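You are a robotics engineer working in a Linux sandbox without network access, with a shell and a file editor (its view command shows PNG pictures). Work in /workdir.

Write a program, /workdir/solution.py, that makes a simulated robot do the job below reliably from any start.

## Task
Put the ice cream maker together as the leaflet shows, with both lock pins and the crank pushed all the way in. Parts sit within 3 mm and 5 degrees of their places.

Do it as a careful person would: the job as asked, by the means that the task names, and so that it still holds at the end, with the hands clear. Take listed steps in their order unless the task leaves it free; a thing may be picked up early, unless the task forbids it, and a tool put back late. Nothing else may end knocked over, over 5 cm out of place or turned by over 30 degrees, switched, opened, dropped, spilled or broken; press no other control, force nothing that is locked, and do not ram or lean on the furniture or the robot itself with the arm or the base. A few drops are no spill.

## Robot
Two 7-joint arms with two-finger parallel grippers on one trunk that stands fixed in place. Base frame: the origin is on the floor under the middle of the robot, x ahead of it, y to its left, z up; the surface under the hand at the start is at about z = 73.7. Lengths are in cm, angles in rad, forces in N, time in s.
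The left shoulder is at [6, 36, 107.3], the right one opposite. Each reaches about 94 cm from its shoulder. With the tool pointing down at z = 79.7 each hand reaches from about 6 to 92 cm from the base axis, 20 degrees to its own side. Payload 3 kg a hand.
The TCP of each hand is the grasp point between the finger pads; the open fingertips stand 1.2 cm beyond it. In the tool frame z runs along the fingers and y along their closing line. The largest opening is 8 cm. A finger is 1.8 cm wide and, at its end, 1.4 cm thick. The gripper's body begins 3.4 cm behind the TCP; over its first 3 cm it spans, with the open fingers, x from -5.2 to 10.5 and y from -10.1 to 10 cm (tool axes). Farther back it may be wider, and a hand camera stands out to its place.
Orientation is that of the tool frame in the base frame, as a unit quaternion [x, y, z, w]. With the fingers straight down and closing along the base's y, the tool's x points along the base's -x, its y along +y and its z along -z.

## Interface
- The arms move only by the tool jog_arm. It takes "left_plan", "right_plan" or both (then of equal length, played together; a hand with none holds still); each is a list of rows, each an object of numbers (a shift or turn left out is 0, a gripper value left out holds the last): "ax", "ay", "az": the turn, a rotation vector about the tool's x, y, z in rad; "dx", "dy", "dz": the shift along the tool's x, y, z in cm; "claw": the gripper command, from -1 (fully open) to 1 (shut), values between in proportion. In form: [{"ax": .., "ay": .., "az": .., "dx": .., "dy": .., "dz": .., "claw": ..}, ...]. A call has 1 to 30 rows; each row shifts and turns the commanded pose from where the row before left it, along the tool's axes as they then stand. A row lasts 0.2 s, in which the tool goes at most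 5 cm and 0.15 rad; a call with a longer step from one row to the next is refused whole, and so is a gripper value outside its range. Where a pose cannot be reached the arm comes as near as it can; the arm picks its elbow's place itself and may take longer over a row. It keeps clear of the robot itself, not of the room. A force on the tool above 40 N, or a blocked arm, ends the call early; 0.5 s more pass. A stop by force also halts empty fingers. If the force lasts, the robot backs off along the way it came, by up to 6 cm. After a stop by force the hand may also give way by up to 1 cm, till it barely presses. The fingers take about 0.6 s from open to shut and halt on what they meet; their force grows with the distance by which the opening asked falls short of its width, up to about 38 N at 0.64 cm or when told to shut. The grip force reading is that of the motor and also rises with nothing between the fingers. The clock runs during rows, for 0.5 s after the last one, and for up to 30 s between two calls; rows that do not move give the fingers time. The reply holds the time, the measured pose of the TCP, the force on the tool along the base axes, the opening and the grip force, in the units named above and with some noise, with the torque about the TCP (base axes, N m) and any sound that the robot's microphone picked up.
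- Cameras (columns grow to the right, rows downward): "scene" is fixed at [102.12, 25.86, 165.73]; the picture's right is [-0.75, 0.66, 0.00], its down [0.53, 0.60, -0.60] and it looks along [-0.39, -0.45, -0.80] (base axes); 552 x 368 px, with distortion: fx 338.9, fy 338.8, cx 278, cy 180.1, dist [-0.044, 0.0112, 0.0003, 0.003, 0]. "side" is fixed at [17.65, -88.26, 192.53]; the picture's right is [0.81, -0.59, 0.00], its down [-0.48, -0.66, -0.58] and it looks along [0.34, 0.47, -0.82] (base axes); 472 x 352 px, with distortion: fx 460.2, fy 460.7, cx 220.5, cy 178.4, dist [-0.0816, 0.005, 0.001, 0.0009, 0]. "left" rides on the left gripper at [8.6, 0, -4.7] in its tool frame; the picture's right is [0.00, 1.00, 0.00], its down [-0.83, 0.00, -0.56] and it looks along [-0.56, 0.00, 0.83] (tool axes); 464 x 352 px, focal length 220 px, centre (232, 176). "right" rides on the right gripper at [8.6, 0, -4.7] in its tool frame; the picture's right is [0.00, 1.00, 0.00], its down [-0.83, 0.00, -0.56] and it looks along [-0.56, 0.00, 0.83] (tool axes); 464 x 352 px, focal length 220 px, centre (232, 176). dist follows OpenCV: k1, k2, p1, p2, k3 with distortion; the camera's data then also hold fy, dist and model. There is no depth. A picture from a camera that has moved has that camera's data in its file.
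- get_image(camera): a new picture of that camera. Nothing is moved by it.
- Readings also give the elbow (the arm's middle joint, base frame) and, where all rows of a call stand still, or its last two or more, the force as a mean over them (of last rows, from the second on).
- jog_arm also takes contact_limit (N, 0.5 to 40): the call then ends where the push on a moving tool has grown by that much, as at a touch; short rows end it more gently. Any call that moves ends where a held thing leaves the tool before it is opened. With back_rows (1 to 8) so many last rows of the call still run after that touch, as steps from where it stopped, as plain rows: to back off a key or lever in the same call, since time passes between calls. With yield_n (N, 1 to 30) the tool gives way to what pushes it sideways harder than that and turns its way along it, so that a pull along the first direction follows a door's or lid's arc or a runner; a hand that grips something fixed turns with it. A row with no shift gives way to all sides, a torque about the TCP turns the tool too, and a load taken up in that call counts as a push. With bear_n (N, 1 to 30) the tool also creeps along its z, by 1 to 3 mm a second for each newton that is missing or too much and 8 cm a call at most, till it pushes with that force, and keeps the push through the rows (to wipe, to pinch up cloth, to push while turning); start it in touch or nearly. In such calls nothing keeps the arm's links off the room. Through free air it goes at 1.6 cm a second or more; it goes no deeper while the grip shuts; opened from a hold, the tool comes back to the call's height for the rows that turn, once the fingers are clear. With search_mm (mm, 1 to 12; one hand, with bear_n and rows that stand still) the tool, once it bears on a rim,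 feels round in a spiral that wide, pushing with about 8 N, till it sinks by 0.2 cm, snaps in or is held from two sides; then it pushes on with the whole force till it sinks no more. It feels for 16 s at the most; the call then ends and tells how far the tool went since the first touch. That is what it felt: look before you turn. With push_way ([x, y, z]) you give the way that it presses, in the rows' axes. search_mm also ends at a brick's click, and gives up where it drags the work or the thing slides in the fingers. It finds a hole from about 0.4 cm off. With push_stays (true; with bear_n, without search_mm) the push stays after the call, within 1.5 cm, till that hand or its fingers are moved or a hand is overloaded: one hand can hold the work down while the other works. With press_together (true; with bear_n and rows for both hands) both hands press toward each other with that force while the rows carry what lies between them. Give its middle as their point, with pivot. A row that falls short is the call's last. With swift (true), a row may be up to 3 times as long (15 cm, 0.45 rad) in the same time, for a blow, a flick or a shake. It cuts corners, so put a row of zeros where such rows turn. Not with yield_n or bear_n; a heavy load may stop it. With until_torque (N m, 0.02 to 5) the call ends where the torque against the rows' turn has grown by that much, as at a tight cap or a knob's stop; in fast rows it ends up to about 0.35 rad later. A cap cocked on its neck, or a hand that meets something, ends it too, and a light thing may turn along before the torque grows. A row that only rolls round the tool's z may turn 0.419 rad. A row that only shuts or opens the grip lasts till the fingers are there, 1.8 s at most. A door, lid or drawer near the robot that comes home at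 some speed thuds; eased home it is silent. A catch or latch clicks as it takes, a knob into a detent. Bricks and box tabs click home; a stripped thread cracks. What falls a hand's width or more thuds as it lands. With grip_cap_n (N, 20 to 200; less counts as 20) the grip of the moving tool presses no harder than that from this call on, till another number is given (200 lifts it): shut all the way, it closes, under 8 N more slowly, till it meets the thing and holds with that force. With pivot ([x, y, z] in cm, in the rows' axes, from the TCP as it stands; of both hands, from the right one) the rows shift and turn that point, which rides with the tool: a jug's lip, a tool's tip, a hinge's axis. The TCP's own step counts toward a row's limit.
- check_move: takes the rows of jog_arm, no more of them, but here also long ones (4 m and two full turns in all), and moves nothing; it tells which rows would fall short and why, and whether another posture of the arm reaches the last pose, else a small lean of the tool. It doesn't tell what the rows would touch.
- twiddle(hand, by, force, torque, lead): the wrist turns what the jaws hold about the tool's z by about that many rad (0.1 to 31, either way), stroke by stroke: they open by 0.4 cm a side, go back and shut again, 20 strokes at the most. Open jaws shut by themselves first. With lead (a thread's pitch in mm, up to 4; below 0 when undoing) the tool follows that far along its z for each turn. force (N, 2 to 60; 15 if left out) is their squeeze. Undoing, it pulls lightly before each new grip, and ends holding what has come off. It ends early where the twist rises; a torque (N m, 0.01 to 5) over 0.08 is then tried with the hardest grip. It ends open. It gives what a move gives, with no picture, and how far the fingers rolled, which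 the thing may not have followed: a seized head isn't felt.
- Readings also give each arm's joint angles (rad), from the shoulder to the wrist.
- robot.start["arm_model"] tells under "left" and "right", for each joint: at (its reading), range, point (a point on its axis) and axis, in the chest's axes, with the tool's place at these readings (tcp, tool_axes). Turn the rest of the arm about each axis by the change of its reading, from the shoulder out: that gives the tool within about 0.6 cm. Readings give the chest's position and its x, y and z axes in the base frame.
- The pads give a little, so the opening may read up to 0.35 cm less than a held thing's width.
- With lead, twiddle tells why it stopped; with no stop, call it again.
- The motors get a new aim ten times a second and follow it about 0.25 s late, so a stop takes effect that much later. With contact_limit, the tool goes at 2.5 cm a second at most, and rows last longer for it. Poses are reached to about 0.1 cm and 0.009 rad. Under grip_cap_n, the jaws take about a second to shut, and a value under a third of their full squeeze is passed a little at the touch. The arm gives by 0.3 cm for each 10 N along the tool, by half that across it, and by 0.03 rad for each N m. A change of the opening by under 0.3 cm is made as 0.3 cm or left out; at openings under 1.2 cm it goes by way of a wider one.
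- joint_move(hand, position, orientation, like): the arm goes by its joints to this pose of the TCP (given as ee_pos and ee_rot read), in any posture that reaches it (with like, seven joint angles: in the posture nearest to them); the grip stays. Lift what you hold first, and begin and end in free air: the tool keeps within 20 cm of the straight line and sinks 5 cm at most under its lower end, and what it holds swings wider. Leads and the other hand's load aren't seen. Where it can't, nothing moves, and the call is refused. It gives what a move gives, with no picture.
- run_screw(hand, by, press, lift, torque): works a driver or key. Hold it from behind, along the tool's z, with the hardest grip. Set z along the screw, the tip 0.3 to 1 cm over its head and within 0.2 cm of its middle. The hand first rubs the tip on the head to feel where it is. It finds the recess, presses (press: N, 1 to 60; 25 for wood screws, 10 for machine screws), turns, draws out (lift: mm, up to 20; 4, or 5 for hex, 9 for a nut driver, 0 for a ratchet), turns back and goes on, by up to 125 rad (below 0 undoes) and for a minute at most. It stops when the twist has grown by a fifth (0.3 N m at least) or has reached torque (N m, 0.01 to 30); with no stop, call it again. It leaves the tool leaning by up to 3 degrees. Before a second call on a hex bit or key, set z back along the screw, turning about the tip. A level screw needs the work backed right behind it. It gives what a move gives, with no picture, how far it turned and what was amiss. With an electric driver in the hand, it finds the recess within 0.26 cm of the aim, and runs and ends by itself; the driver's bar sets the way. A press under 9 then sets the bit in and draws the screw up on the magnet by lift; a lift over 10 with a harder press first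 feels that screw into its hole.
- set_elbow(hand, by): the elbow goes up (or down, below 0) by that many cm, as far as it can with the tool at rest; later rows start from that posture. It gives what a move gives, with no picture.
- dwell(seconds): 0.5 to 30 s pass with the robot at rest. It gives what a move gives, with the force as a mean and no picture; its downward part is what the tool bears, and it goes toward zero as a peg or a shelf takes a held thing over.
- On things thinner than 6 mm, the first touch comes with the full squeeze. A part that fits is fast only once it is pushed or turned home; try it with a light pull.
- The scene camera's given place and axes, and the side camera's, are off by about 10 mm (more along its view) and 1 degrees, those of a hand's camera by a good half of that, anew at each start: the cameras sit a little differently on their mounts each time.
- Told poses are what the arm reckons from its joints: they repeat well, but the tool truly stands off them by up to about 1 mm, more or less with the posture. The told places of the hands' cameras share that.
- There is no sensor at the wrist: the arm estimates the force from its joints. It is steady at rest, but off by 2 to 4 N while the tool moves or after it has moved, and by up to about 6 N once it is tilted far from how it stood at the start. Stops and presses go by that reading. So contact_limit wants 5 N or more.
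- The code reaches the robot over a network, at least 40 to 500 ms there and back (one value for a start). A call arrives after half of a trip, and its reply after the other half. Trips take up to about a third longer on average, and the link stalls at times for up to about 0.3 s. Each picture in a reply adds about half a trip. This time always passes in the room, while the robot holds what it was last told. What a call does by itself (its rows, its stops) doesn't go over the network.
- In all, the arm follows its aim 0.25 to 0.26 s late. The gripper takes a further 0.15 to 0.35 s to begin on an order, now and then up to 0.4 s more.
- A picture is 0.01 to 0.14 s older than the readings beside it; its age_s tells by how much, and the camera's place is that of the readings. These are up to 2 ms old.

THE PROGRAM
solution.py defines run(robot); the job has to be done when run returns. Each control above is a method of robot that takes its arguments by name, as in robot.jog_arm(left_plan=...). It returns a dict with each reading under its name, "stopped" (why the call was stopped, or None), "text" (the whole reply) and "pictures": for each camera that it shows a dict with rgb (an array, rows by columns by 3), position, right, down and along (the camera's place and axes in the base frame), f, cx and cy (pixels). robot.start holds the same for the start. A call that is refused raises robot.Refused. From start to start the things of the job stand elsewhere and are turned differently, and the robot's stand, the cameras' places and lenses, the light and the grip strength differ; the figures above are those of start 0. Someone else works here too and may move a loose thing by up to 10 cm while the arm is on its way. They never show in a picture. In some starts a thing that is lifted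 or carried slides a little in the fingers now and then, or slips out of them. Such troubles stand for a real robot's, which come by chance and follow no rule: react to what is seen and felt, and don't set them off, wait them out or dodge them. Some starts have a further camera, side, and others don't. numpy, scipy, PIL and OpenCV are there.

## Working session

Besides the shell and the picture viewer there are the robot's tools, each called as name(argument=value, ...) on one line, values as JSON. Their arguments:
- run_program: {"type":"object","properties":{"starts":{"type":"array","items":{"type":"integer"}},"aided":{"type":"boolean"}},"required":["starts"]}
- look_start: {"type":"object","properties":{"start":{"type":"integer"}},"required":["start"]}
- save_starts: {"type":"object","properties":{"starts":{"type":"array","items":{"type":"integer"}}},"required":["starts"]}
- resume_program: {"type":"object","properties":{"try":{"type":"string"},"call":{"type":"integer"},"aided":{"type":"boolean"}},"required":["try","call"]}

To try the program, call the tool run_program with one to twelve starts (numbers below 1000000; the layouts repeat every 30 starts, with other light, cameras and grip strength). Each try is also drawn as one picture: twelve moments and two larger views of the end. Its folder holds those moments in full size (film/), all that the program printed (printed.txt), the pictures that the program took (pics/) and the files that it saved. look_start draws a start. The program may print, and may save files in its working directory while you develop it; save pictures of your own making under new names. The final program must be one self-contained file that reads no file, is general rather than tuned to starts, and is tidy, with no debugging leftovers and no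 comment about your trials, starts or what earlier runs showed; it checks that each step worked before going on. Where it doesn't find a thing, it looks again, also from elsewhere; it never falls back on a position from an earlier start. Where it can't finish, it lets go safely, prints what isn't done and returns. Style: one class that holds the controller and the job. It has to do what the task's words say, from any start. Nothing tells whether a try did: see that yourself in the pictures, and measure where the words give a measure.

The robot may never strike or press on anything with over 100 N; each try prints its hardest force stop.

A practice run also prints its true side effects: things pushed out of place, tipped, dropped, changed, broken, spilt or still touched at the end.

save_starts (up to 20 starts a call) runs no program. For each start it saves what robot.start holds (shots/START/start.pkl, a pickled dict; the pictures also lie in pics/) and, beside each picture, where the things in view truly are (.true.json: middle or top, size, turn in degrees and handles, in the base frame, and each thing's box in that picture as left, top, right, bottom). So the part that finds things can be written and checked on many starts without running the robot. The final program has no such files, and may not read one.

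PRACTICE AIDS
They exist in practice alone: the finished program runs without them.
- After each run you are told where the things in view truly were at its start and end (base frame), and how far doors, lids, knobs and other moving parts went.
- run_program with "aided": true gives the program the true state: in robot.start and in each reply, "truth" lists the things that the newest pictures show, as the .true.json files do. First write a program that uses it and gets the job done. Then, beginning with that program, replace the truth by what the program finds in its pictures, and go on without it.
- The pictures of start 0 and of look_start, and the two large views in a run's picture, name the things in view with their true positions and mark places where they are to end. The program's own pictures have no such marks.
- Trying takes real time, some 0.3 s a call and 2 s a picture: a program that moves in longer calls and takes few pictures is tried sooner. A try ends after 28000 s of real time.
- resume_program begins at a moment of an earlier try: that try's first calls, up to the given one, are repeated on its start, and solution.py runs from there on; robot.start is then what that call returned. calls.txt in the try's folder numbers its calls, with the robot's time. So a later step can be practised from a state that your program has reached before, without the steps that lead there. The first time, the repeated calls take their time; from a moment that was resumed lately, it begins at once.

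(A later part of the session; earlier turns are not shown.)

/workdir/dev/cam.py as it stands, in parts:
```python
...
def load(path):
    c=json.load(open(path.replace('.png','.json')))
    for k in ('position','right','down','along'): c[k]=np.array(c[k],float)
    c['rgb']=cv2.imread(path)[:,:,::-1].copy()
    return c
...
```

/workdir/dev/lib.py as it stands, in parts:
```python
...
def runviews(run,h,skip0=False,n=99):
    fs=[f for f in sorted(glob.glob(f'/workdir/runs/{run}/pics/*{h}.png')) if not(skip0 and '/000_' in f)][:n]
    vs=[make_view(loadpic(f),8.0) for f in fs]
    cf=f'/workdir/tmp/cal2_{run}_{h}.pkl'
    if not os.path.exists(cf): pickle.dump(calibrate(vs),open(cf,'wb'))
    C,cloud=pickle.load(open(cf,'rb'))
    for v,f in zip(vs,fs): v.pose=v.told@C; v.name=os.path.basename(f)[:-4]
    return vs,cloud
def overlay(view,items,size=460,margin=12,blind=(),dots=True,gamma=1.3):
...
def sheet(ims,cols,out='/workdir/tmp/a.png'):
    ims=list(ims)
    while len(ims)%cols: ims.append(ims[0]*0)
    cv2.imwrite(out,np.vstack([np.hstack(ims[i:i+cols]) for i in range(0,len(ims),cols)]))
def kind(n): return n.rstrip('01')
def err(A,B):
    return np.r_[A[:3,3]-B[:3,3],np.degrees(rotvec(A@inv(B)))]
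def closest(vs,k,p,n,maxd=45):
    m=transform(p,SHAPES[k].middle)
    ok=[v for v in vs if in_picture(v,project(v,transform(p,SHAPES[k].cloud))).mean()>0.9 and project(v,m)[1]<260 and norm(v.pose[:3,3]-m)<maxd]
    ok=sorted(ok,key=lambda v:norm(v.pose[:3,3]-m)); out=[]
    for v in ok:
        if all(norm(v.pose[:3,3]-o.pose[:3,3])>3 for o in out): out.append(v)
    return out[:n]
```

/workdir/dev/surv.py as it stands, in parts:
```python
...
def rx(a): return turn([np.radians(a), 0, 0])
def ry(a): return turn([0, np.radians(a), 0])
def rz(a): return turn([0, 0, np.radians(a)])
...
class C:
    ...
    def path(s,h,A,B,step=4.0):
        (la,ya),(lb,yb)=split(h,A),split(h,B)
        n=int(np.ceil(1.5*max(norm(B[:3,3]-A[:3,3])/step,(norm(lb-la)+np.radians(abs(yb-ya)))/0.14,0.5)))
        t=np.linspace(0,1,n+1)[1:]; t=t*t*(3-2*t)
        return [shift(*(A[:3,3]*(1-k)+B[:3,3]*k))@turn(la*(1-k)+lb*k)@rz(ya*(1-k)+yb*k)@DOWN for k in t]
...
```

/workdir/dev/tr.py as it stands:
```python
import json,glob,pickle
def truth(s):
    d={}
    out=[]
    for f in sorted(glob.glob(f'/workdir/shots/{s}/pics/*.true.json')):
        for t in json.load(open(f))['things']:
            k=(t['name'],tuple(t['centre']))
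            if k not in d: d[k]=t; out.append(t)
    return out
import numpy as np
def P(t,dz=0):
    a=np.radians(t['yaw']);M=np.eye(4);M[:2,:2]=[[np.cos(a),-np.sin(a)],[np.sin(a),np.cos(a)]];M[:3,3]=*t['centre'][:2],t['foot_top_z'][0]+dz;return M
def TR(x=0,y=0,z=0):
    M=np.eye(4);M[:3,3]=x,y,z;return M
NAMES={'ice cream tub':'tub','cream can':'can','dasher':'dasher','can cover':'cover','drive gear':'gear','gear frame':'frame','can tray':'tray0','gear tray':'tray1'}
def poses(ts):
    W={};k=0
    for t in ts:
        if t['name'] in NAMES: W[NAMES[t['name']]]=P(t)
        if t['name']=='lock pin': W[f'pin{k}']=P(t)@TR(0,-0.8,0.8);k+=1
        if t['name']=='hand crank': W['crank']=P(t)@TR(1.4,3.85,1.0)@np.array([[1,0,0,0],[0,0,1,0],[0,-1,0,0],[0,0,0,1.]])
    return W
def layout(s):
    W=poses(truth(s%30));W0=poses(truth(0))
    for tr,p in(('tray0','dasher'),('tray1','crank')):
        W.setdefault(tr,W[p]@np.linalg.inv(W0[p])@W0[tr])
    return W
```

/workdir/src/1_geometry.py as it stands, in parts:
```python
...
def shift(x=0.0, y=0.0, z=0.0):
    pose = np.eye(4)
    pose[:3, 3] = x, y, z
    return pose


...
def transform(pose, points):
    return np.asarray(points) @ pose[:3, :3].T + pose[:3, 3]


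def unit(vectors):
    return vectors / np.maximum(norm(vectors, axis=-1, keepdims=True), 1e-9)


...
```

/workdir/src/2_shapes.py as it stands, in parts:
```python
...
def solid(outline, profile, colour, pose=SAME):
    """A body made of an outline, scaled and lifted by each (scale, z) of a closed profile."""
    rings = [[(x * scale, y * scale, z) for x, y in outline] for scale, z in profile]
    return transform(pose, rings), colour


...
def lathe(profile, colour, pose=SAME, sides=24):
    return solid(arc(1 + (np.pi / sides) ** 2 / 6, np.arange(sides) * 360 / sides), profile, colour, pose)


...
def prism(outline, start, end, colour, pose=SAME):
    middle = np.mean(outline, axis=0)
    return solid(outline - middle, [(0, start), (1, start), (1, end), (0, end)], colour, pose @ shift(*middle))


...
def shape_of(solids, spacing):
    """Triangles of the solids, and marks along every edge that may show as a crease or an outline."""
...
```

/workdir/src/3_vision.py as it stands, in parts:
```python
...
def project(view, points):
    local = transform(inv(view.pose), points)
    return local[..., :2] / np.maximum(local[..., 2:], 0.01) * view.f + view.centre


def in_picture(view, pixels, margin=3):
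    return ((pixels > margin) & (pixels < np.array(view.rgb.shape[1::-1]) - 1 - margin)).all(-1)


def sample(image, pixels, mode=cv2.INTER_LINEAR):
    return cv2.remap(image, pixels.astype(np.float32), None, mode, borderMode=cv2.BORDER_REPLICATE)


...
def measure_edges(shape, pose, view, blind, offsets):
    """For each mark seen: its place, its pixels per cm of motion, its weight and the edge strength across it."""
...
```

View /workdir/tmp/a.png

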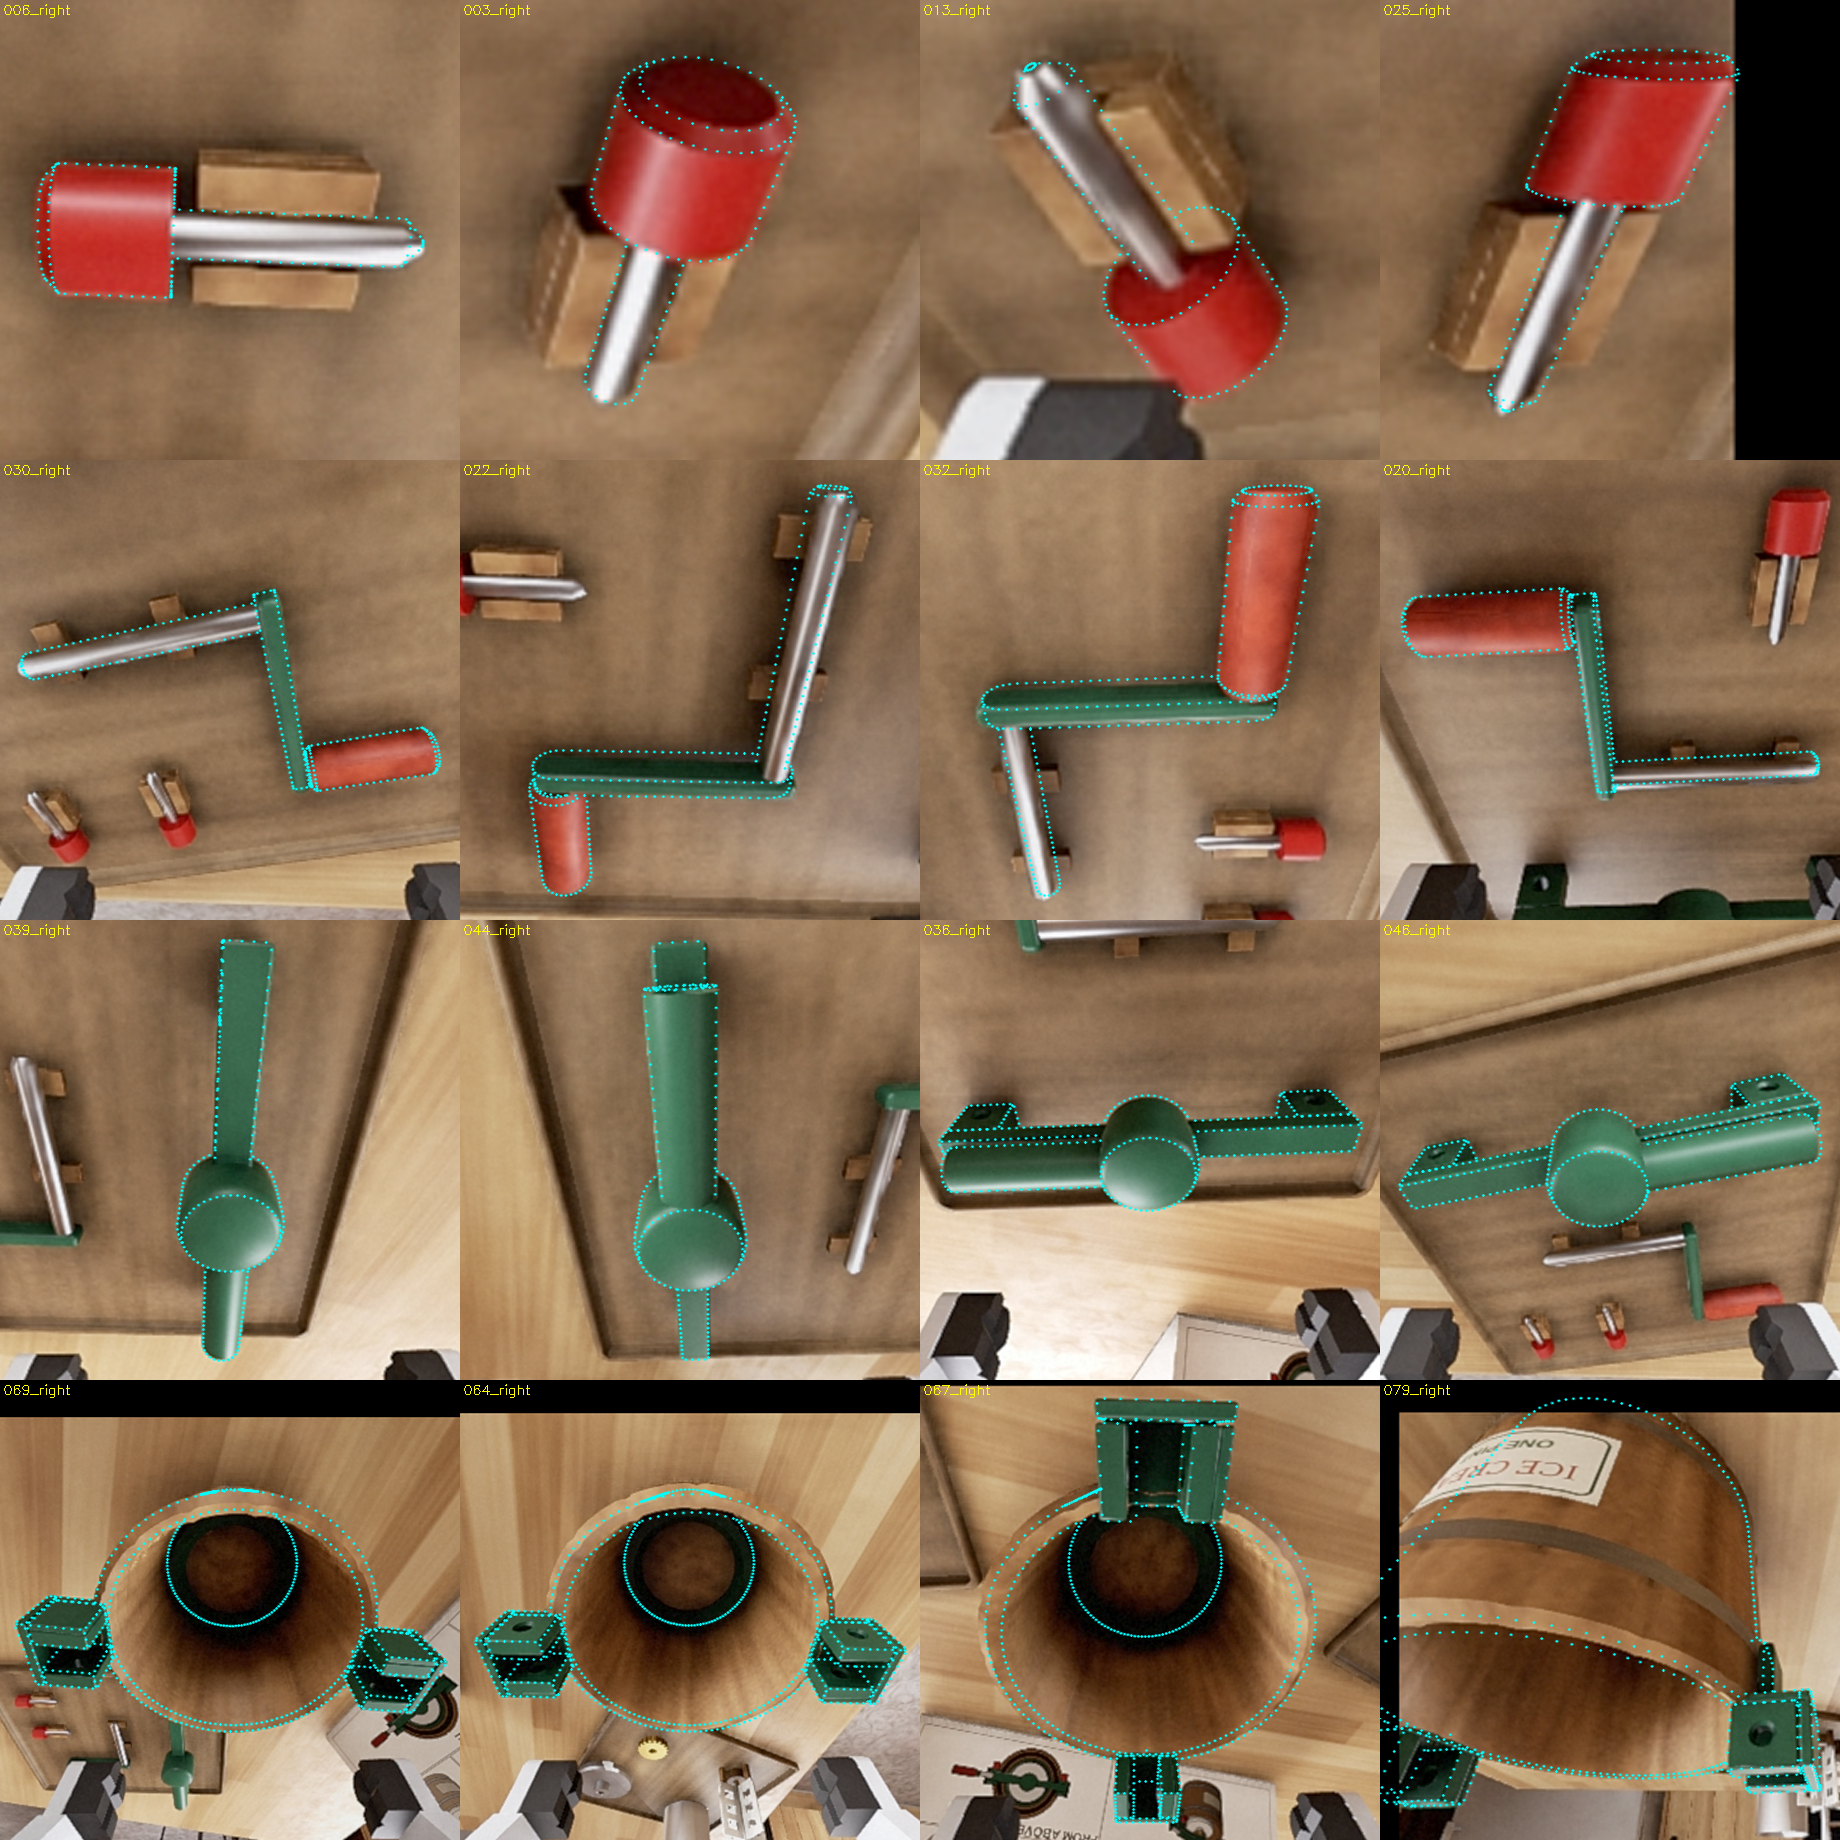

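View /workdir/tmp/b.png

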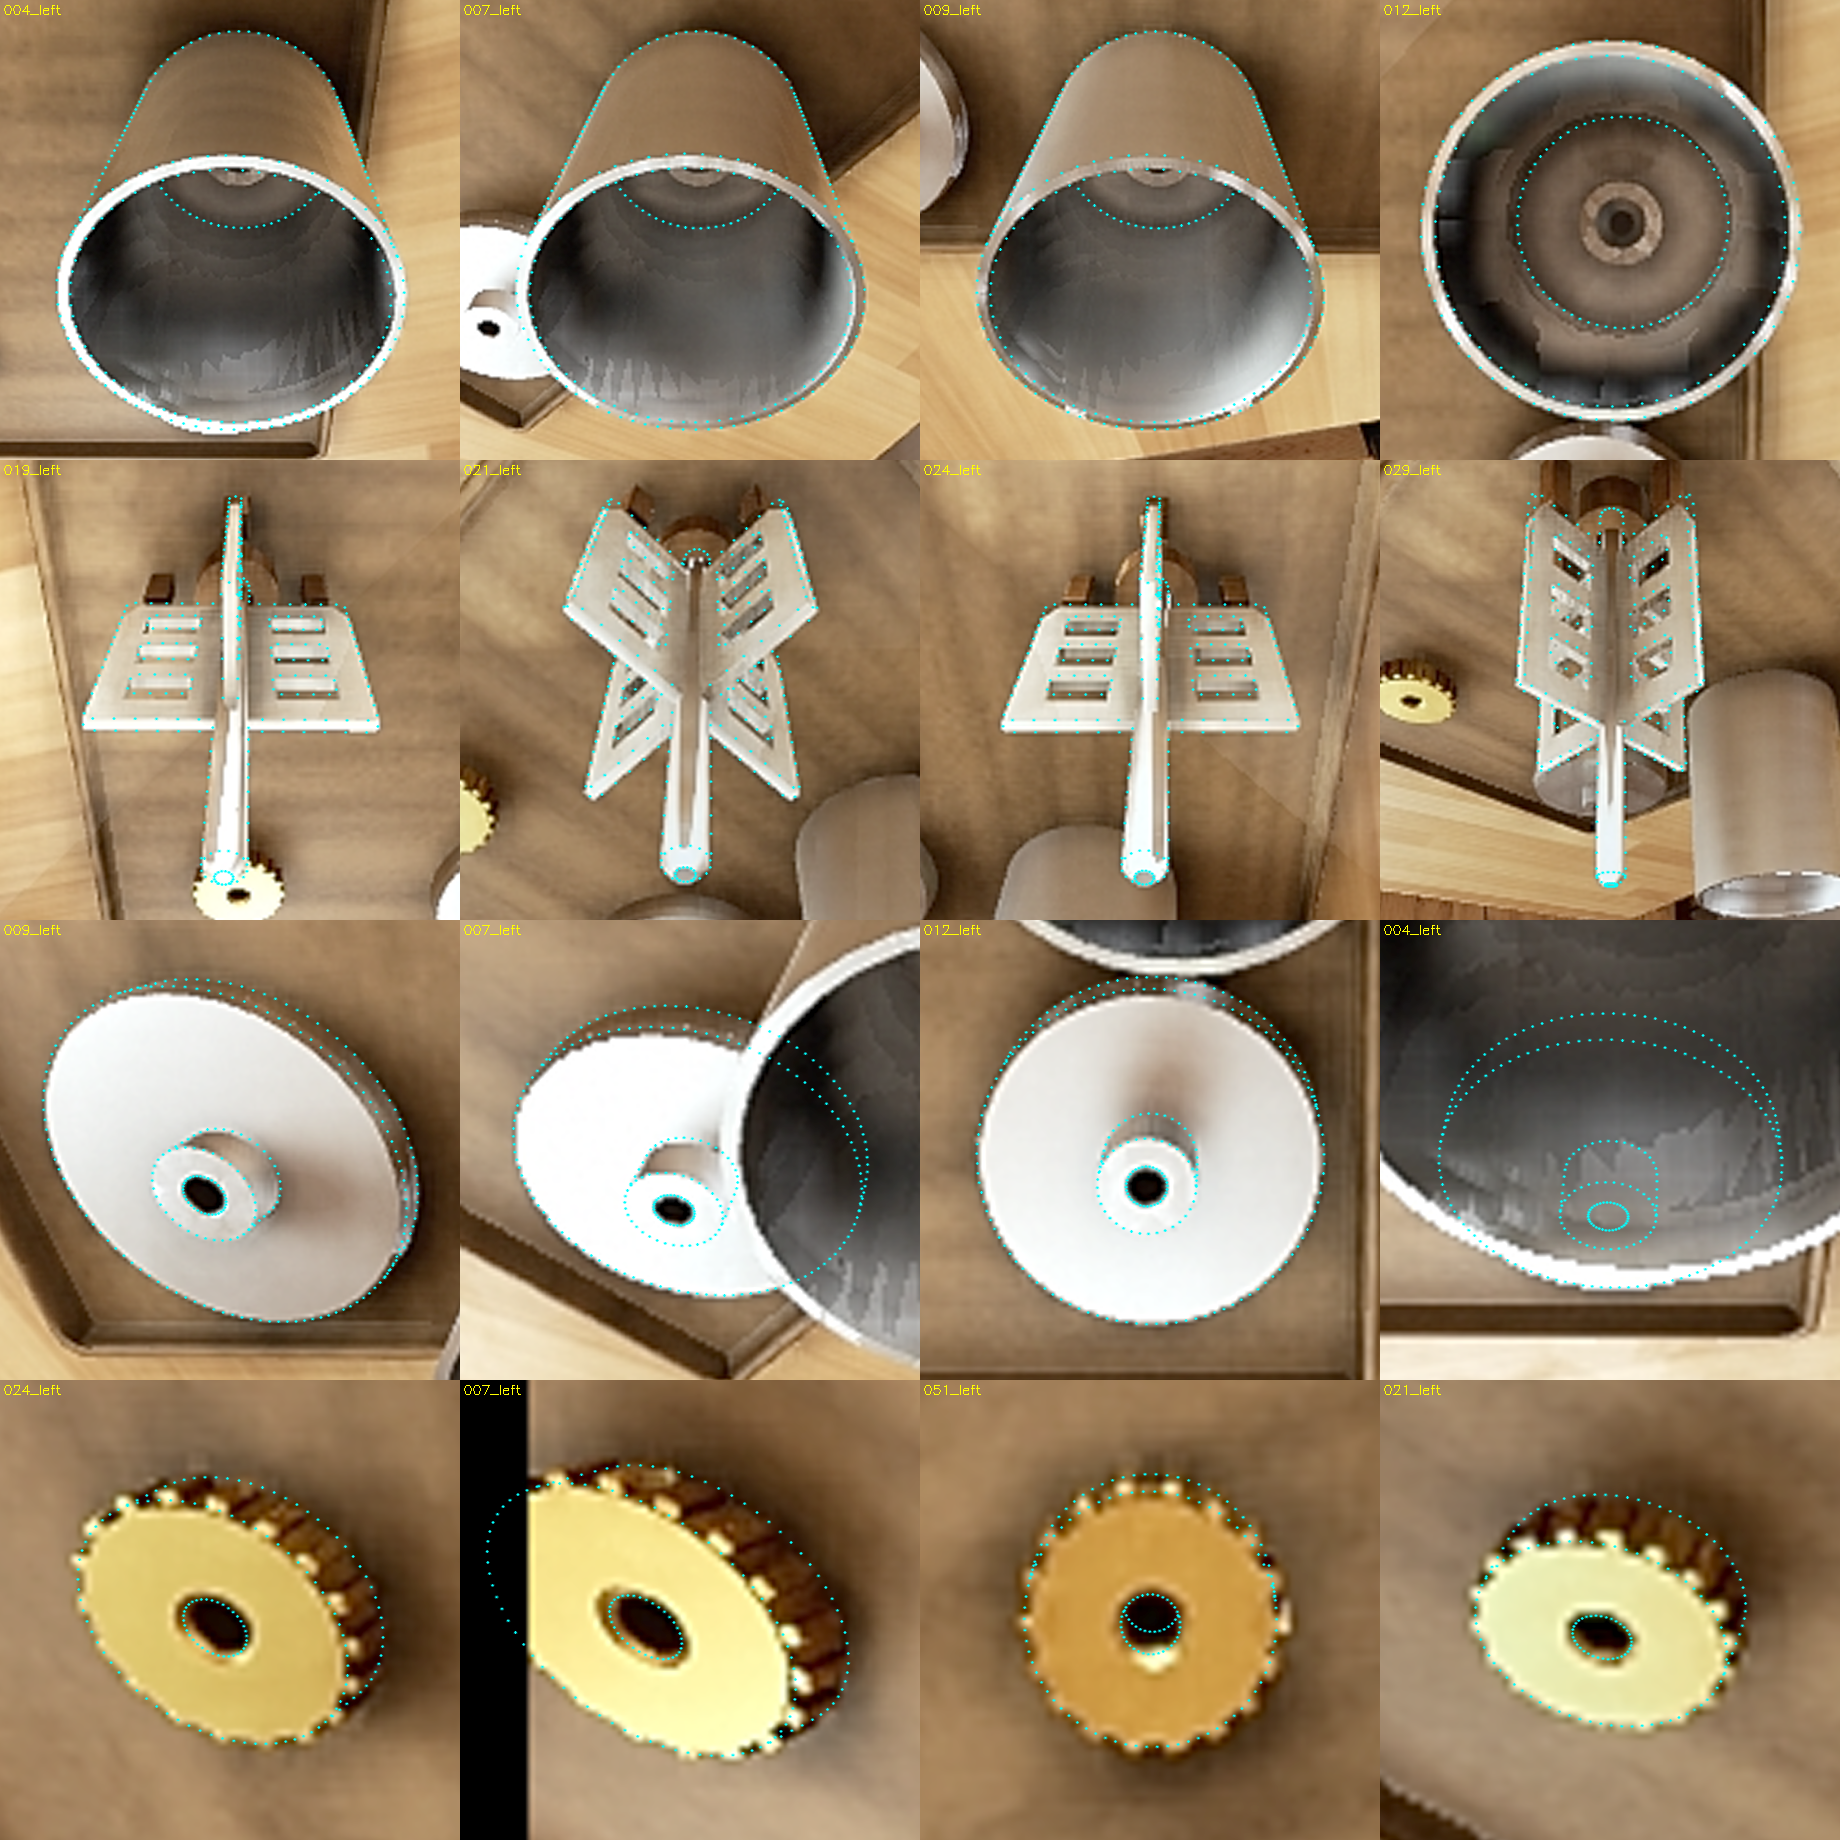

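```bash
cd /workdir && python3 - <<'E'
import sys; sys.path.insert(0,'dev')
from lib import *
for t in tr.truth(0): print(t['name'],t['size'],t['foot_top_z'],t['centre'])
vs,_=runviews('006_start0','right'); W=tr.layout(0); D={v.name[:3]:v for v in vs}
sheet([overlay(D[n],[('crank',W['crank'])],size=640,dots=False) for n in ('030','022','032')]+[overlay(D[n],[('tub',W['tub'])],size=640,dots=False,gamma=1.8) for n in ('064','076','081')],3,'tmp/c.png')
E
```

```text
ice cream tub [19.6, 15.2, 15.2] [73.7, 88.9] [75.4, -29.1, 81.3]
cream can [8.0, 8.0, 10.8] [74.3, 85.1] [75.6, 16.8, 79.7]
dasher [7.0, 7.0, 14.2] [74.3, 88.5] [67.9, 4.5, 81.4]
can cover [8.9, 8.9, 2.5] [74.3, 76.8] [88.8, 5.6, 75.5]
drive gear [4.2, 4.0, 1.2] [74.3, 75.5] [80.3, -3.0, 74.9]
gear frame [18.6, 4.2, 5.8] [74.3, 80.1] [70.5, -55.3, 77.2]
lock pin [1.6, 4.8, 1.6] [74.3, 75.9] [53.1, -47.4, 75.1]
lock pin [1.6, 4.8, 1.6] [74.3, 75.9] [53.3, -53.4, 75.1]
hand crank [15.0, 9.3, 2.0] [74.3, 76.3] [58.3, -58.0, 75.3]
can tray [26.5, 30.0, 2.8] [73.7, 76.5] [77.7, 6.2, 75.1]
gear tray [26.5, 30.0, 1.5] [73.7, 75.2] [62.1, -55.6, 74.4]
```

View /workdir/tmp/c.png

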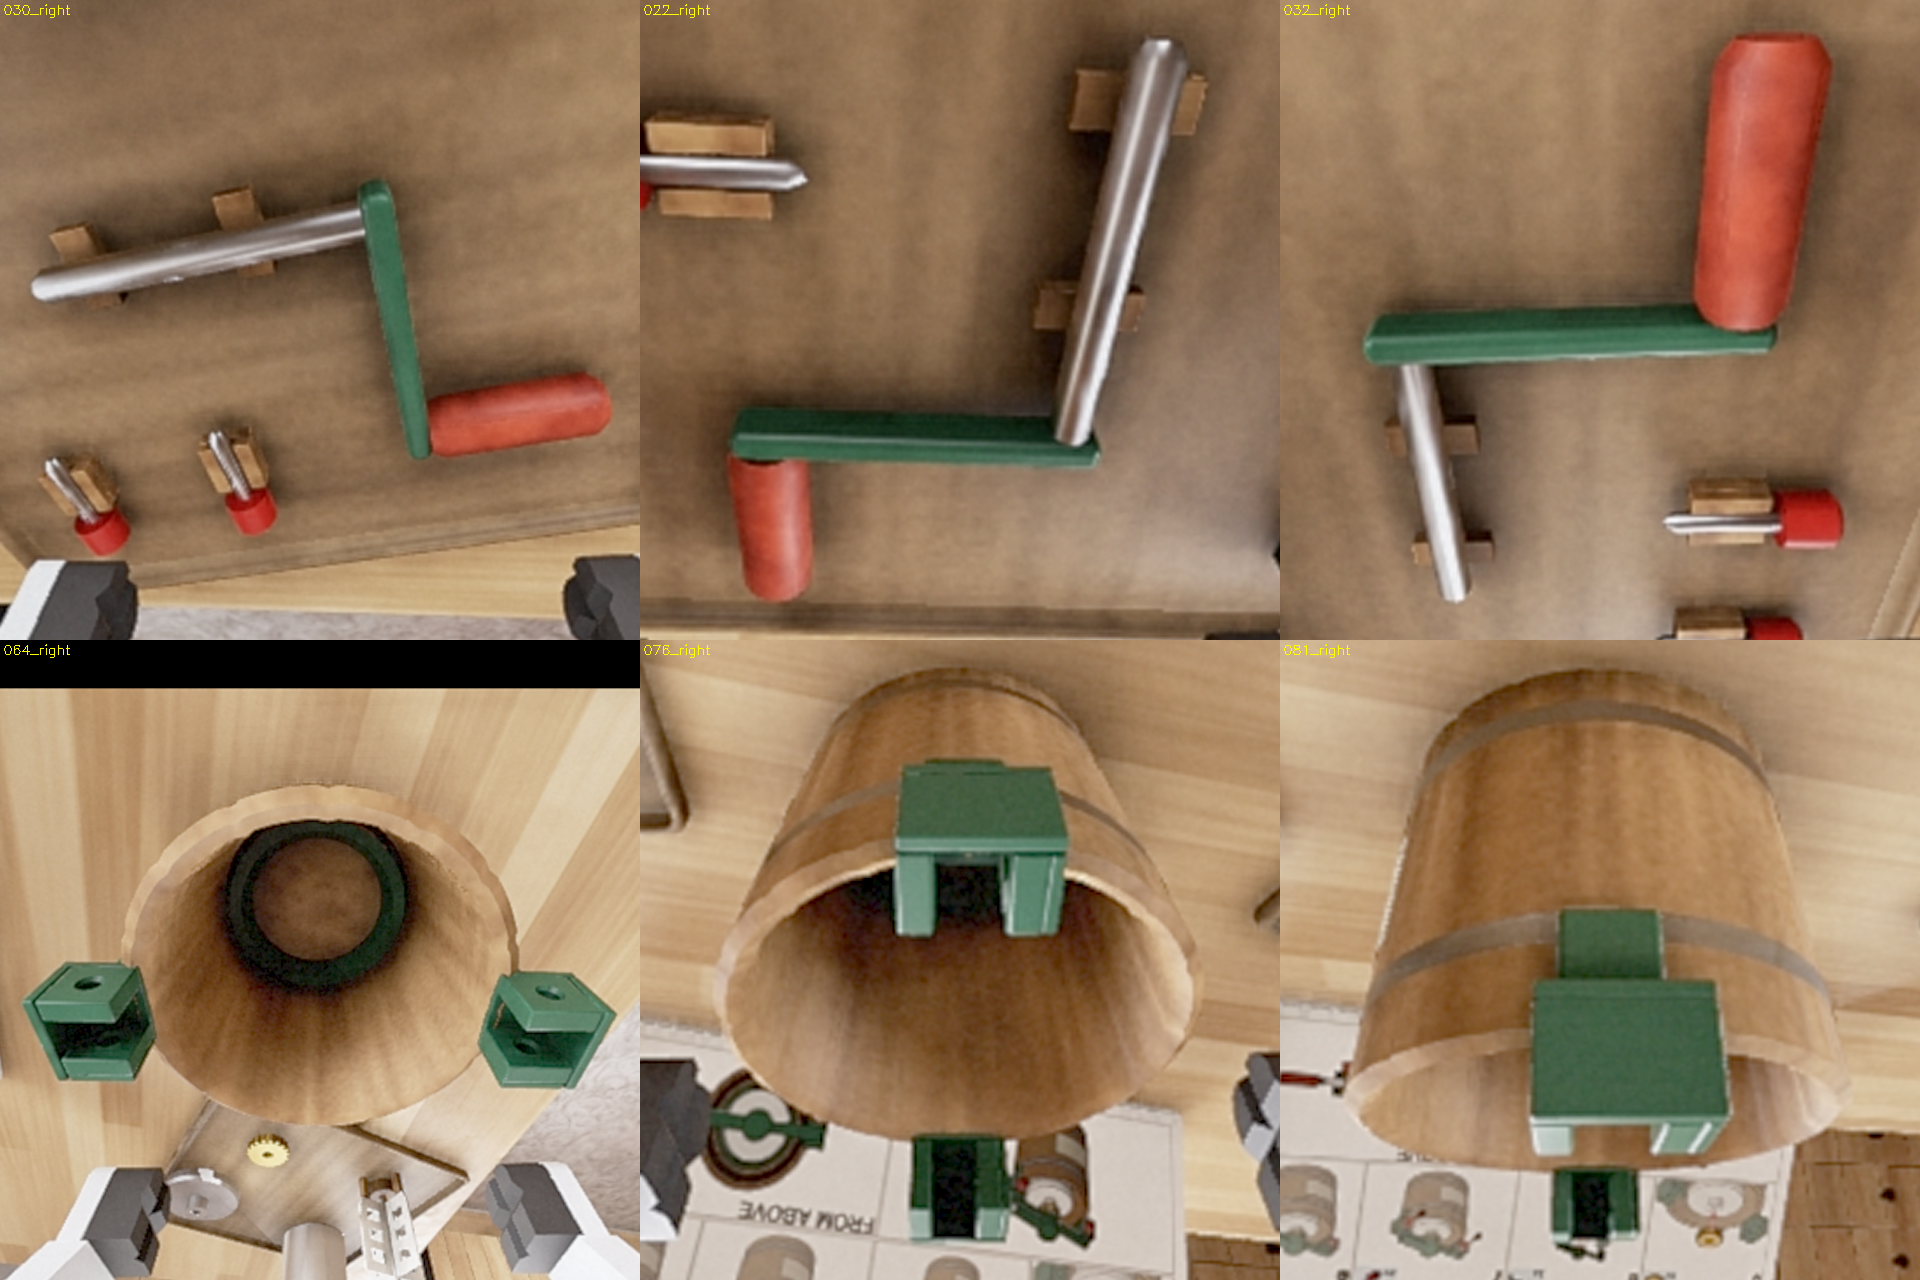

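```bash
cd /workdir && cat > dev/dims.py <<'E'
from lib import *
def rrect(x0,x1,y0,y1,b): return [(x0+b,y0),(x1-b,y0),(x1,y0+b),(x1,y1-b),(x1-b,y1),(x0+b,y1),(x0,y1-b),(x0,y0+b)]
def tub(rb=6.4,rt=7.6,h=12.7,ri=6.9,xi=6.9,xo=9.3,yi=0.75,yo=1.75,ch=0.15,xe=9.4,xf=9.8,ze=12.4,ye=1.75,sx=7.9,sy=1.0,sz=9.5,h1=2.1,h2=2.9,h3=9.7,h4=10.5,hx=8.1,hz=13.9,hr=0.45,zb=12.8,top=15.2):
    wall=lambda z: rb+(rt-rb)*z/h
    S=[lathe([(0,0),(rb,0),(rt,h),(ri,h),(5.8,1.2),(0,1.2)],PLAIN,sides=40)]
    for a,b in((h1,h2),(h3,h4)): S.append(lathe([(wall(a)-.3,a),(wall(a)+.03,a),(wall(b)+.03,b),(wall(b)-.3,b)],PLAIN,sides=40))
    for end in (rz(0), rz(180)):
        S+=[box((xi,xo),(yi+ch,yo),(zb,top),GREEN,end),box((xi,xo),(-yo,-yi-ch),(zb,top),GREEN,end),box((xe,xf),(-ye,ye),(ze,15.2),GREEN,end),box((xi,xe),(-yo,yo),(ze,zb),GREEN,end),box((7.2,sx),(-sy,sy),(sz,12.6),GREEN,end)]
    for x in(-hx,hx): S.append(rod(hr,yo-.2,yo+.005,GREEN,shift(x,0,hz)@rx(90)))
    return shape_of(S,0.4)
def crank(r=.5,L=8.9,b=.15,t=.7,w=.7,up=.8,dn=8.3,ab=.08,hr=1.,h0=.8,h1=6.1,b0=.2,b1=.2,l0=.3,l1=.3,th=7.5):
    return shape_of([rod(r,-L,.3,PALE,ry(90),(b,0)),prism(rrect(0,t,-w,w,ab),-dn,up,GREEN),lathe([(0,h0),(hr-b0,h0),(hr,h0+l0),(hr,h1-l1),(hr-b1,h1),(0,h1)],RED,shift(z=-th)@ry(90),16)],0.3)
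def pin(R=.8,H=1.6,b=.15,r=.3,L=3.2,tr=.08,tl=.3):
    return shape_of([rod(R,-H,0,RED,rx(-90),(b,0)),lathe([(0,-.3),(r,-.3),(r,L-tl),(tr,L),(0,L)],PALE,rx(-90),16)],0.15)
def frame(X=9.3,Y=.7,z0=2.4,z1=3.3,xi=6.9,R=2.1,d0=2.4,d1=4.9,r2=1.9,d2=5.4,r3=1.4,d3=5.7,tr=.95,tl=8.3,tz=4.45,ti=.7):
    return shape_of([box((-X,X),(-Y,Y),(z0,z1),GREEN),box((xi,X),(-Y,Y),(0,z0),GREEN),box((-X,-xi),(-Y,Y),(0,z0),GREEN),lathe([(0,d0),(R,d0),(R,d1),(r2,d2),(r3,d3),(0,5.8)],GREEN),lathe([(ti,0),(tr,0),(tr,tl),(ti,tl)],GREEN,shift(z=tz)@ry(90))],0.35)
def cover(R=4.45,h=1.05,rt=4.3,ht=1.2,hub=1.2,ri=.5,H=2.5):
    return shape_of([lathe([(ri,0),(R,0),(R,h),(rt,ht),(hub,ht),(hub,H),(ri,H)],PALE,sides=36)],0.3)
def can(R=4.,ri=3.7,h=10.8,rb=4.): return shape_of([lathe([(0,0),(rb,0),(R,h),(ri,h),(ri,.4),(0,.4)],PALE,sides=36)],0.4)
def gear(R=2.1,r=1.9,ri=.55,h=1.15): return shape_of([lathe([(ri,0),(R,0),(R,h),(r,h),(r,1.2),(ri,1.2)],BRASS,sides=36)],0.25)
def dasher(r=.42,b=.25,W=3.5,t=.17,z0=2.1,z1=9.2,x0=1.05,x1=2.65,s1=3.6,s2=5.6,s3=7.5,sh=.5,c=.4):
    S=[rod(r,0,14.2,PALE,bevels=(b,b))]
    for side in map(rz,(0,90,180,270)):
        S.append(prism([(0,z0),(W-c,z0),(W,z0+c),(W,z1),(0,z1)],-t,t,PALE,side@rx(90)))
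        S+=[box((x0,x1),(-t-.01,t+.01),(z-sh,z+sh),PLAIN,side) for z in(s1,s2,s3)]
    return shape_of(S,.5)
def tray(X=13.25,Y=15,k=.95,h=1.45,kb=1.):
    return shape_of([solid([(X,Y),(-X,Y),(-X,-Y),(X,-Y)],[(0,0),(kb,0),(1,h),(k,h),(k,.6),(0,.6)],PLAIN)],1.0)
def score(sh,sets,sig):
    a=b=0; off=np.arange(-3,3.1,.5)
    for p,vs,bl in sets:
        for v in vs:
            e=measure_edges(sh,p,v,bl,off)
            if not e: continue
            _,_,w,st,tr_=e; l,m,r=st[:,:-2],st[:,1:-1],st[:,2:]; pk=tr_[:,1:-1]*((m>l)&(m>=r)); pl=off[1:-1]+.25*((r-l)/np.maximum(2*m-l-r,1e-6)).clip(-1,1)
            a+=w@(pk*np.exp(-.5*(pl/sig)**2)).max(1); b+=w.sum()
    return a-0.15*b
import inspect
for n in sys.argv[1:]:
    k=kind(n); f=globals()[k]; P={a:p.default for a,p in inspect.signature(f).parameters.items()}
    sets=[]
    for run,h,s in (('006_start0','right',0),('006_start23','left',23),('011_start0','left',0),('011_start125','left',125),('011_start121','right',121),('011_start134','left',134),('011_start147','right',147)):
        vs,_=runviews(run,h,run>'01',7 if run>'01' else 99)
        W=tr.layout(s) if s<30 else tr.poses(list({(t['name'],tuple(t['centre'])):t for l in pickle.load(open(f'runs/{run}/log.pkl','rb')) for t in l['truth']}.values()))
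        if n not in W: continue
        v=closest(vs,k,W[n],10,60 if k=='tray' else 45 if k=='tub' else 33)
        if len(v)>=3: sets.append([W[n],v,[transform(W[o],SHAPES[kind(o)].triangles) for o in('can','dasher','tub') if o!=n and k in('cover','gear','can')]])
    print(n,[len(s[1]) for s in sets])
    for it,(st,sig) in enumerate(((.08,1.),(.04,.8),(.03,.6),(.02,.6))):
        sh=f(**P)
        for s in sets:
            if it or k!='crank': s[0],q=fit(sh,s[0],s[1],shift(*transform(s[0],sh.middle)),[.2,.2,.1,.3,.3,1],s[2],4)
        for a in P:
            xs=P[a]+st*np.arange(-3,4)*(.07 if a in('k','kb') else 1); sc=[score(f(**{**P,a:x}),sets,sig) if x>0 else -1e9 for x in xs]; P[a]=float(xs[np.argmax(sc)])
    print(n,round(q,2),' '.join(f'{a}={v:.2f}' for a,v in P.items()),flush=True)
E
export OMP_NUM_THREADS=1 OPENBLAS_NUM_THREADS=1; (python3 dev/dims.py tub gear > tmp/d1.txt 2>&1 &  python3 dev/dims.py crank pin0 frame cover can dasher tray1 > tmp/d2.txt 2>&1; wait); cat tmp/d1.txt tmp/d2.txt
```

```text
tub [7, 6]
tub 0.48 rb=6.75 rt=7.45 h=12.78 ri=6.98 xi=6.92 xo=9.27 yi=0.84 yo=1.79 ch=0.15 xe=9.40 xf=9.78 ze=12.76 ye=1.75 sx=7.67 sy=1.10 sz=9.52 h1=2.36 h2=3.41 h3=9.86 h4=9.99 hx=8.11 hz=14.02 hr=0.49 zb=12.80 top=15.26
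gear [8]
gear 0.46 R=1.94 r=1.93 ri=0.59 h=1.21
crank [7]
crank 0.6 r=0.25 L=9.11 b=0.15 t=0.62 w=0.74 up=0.65 dn=8.20 ab=0.16 hr=1.00 h0=0.74 h1=6.11 b0=0.23 b1=0.28 l0=0.33 l1=0.36 th=7.50
pin0 [6]
pin0 0.55 R=0.80 H=1.60 b=0.19 r=0.30 L=3.18 tr=0.14 tl=0.36
frame [8]
frame 0.61 X=9.29 Y=0.70 z0=2.40 z1=3.38 xi=6.94 R=2.02 d0=2.45 d1=5.18 r2=1.90 d2=5.40 r3=1.24 d3=5.70 tr=1.03 tl=8.20 tz=4.39 ti=0.72
cover [6]
cover 0.71 R=4.41 h=1.11 rt=4.30 ht=1.20 hub=1.20 ri=0.46 H=2.52
can [10]
can 0.63 R=4.00 ri=3.98 h=10.80 rb=3.95
dasher [8]
dasher 0.67 r=0.40 b=0.20 W=3.54 t=0.15 z0=2.34 z1=9.21 x0=1.09 x1=2.69 s1=3.98 s2=5.86 s3=7.76 sh=0.54 c=0.64
tray1 [4, 3, 5, 6]
tray1 0.51 X=13.23 Y=15.00 k=0.96 h=1.47 kb=1.00
```

```bash
cd /workdir && cat > tmp/f.py <<'E'
import sys; sys.path.insert(0,'dev')
from lib import *
# accumulate oriented edge evidence for circles (r,z) about the tub's axis
acc=0
rs=np.arange(3.5,8.3,.02); zs=np.arange(14,-1,-.02)
for run,h,s in (('006_start0','right',0),('011_start125','left',125)):
    vs,_=runviews(run,h,run>'01',7 if run>'01' else 99)
    W=tr.layout(s) if s<30 else tr.poses(list({(t['name'],tuple(t['centre'])):t for l in pickle.load(open(f'runs/{run}/log.pkl','rb')) for t in l['truth']}.values()))
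    v=closest(vs,'tub',W['tub'],10,50); p,q=fit(SHAPES['tub'],W['tub'],v,W['tub'],[.3,.3,.1,.2,.2,2])
    R,Z=np.meshgrid(rs,zs)
    for x in v:
        g=np.log(x.smooth+30)
        for a in range(0,360,5):
            if min(a%180,180-a%180)<20: continue
            P=transform(p@rz(a),np.stack([R,0*R,Z],-1)); uv=project(x,P); t=unit(project(x,P+.01*(p@rz(a))[:3,1])-uv); n=t[...,::-1]*[-1,1]
            e=norm(sample(g,uv+.5*n)-sample(g,uv-.5*n),axis=2)-norm(sample(g,uv+.5*t)-sample(g,uv-.5*t),axis=2)
            acc=acc+np.tanh(e*6)*in_picture(x,uv)
im=cv2.applyColorMap(cv2.normalize(acc,None,0,255,cv2.NORM_MINMAX).astype('u1'),cv2.COLORMAP_JET)
m=maximum_filter(acc,15)==acc
for i,j in sorted(zip(*np.nonzero(m)),key=lambda t:-acc[t])[:16]: print(round(rs[j],2),round(zs[i],2),round(float(acc[i,j])))
cv2.imwrite('tmp/a.png',im)
E
python3 tmp/f.py
```

```text
7.18 12.94 419
7.46 12.82 384
7.86 12.46 328
4.14 0.94 235
6.72 2.0 220
7.06 0.46 203
6.88 0.22 203
6.68 1.3 197
6.38 2.68 192
7.1 0.76 189
4.84 -0.8 186
4.74 -0.56 184
5.0 -0.98 184
5.78 4.78 184
5.72 4.32 183
5.76 4.48 183
```

View /workdir/tmp/a.png

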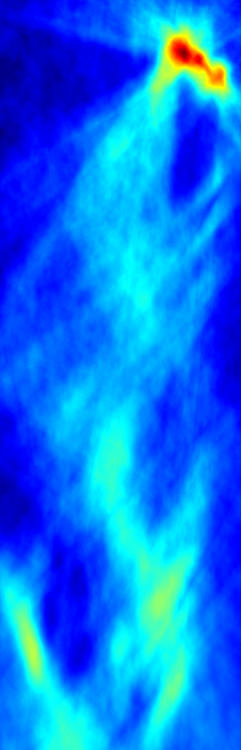

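```bash
cd /workdir && cat > tmp/f.py <<'E'
import sys; sys.path.insert(0,'dev')
from lib import *
vs,_=runviews('006_start0','right'); W=tr.layout(0); D={v.name[:3]:v for v in vs}
v=closest(vs,'tub',W['tub'],10,50); p,q=fit(SHAPES['tub'],W['tub'],v,W['tub'],[.3,.3,.1,.2,.2,2]); print(err(p,W['tub']))
ims=[]
for n in ('064','067','076','079','081','084'):
    x=D[n]; a=project(x,transform(p,SHAPES['tub'].cloud)); a=a[in_picture(x,a)]; size=660
    c=(a.min(0)+a.max(0))/2; w=(a.max(0)-a.min(0)).max()+10; s=size/w; A=np.array([[s,0,size/2-s*c[0]],[0,s,size/2-s*c[1]]])
    im=cv2.warpAffine(np.ascontiguousarray(x.rgb[:,:,::-1]),A,(size,size),flags=cv2.INTER_CUBIC)
    for (r,z),col in (((7.15,12.94),(255,255,0)),((7.8,12.5),(255,0,255)),((6.9,0),(0,255,0)),((7.65,9.6),(255,0,0)),((7.7,10.4),(255,0,0)),((7.1,2.1),(255,0,0)),((7.15,2.9),(255,0,0))):
        for u in project(x,transform(p,[(*k,z) for k in arc(r,range(0,360,6))]))@A[:,:2].T+A[:,2]: cv2.circle(im,tuple(np.round(u*16).astype(int)),16,col,-1,cv2.LINE_AA,4)
    ims.append(im)
sheet(ims,3)
E
python3 tmp/f.py
```

```text
[ 0.02  0.07 -0.07 -0.17  0.14  0.36]
```

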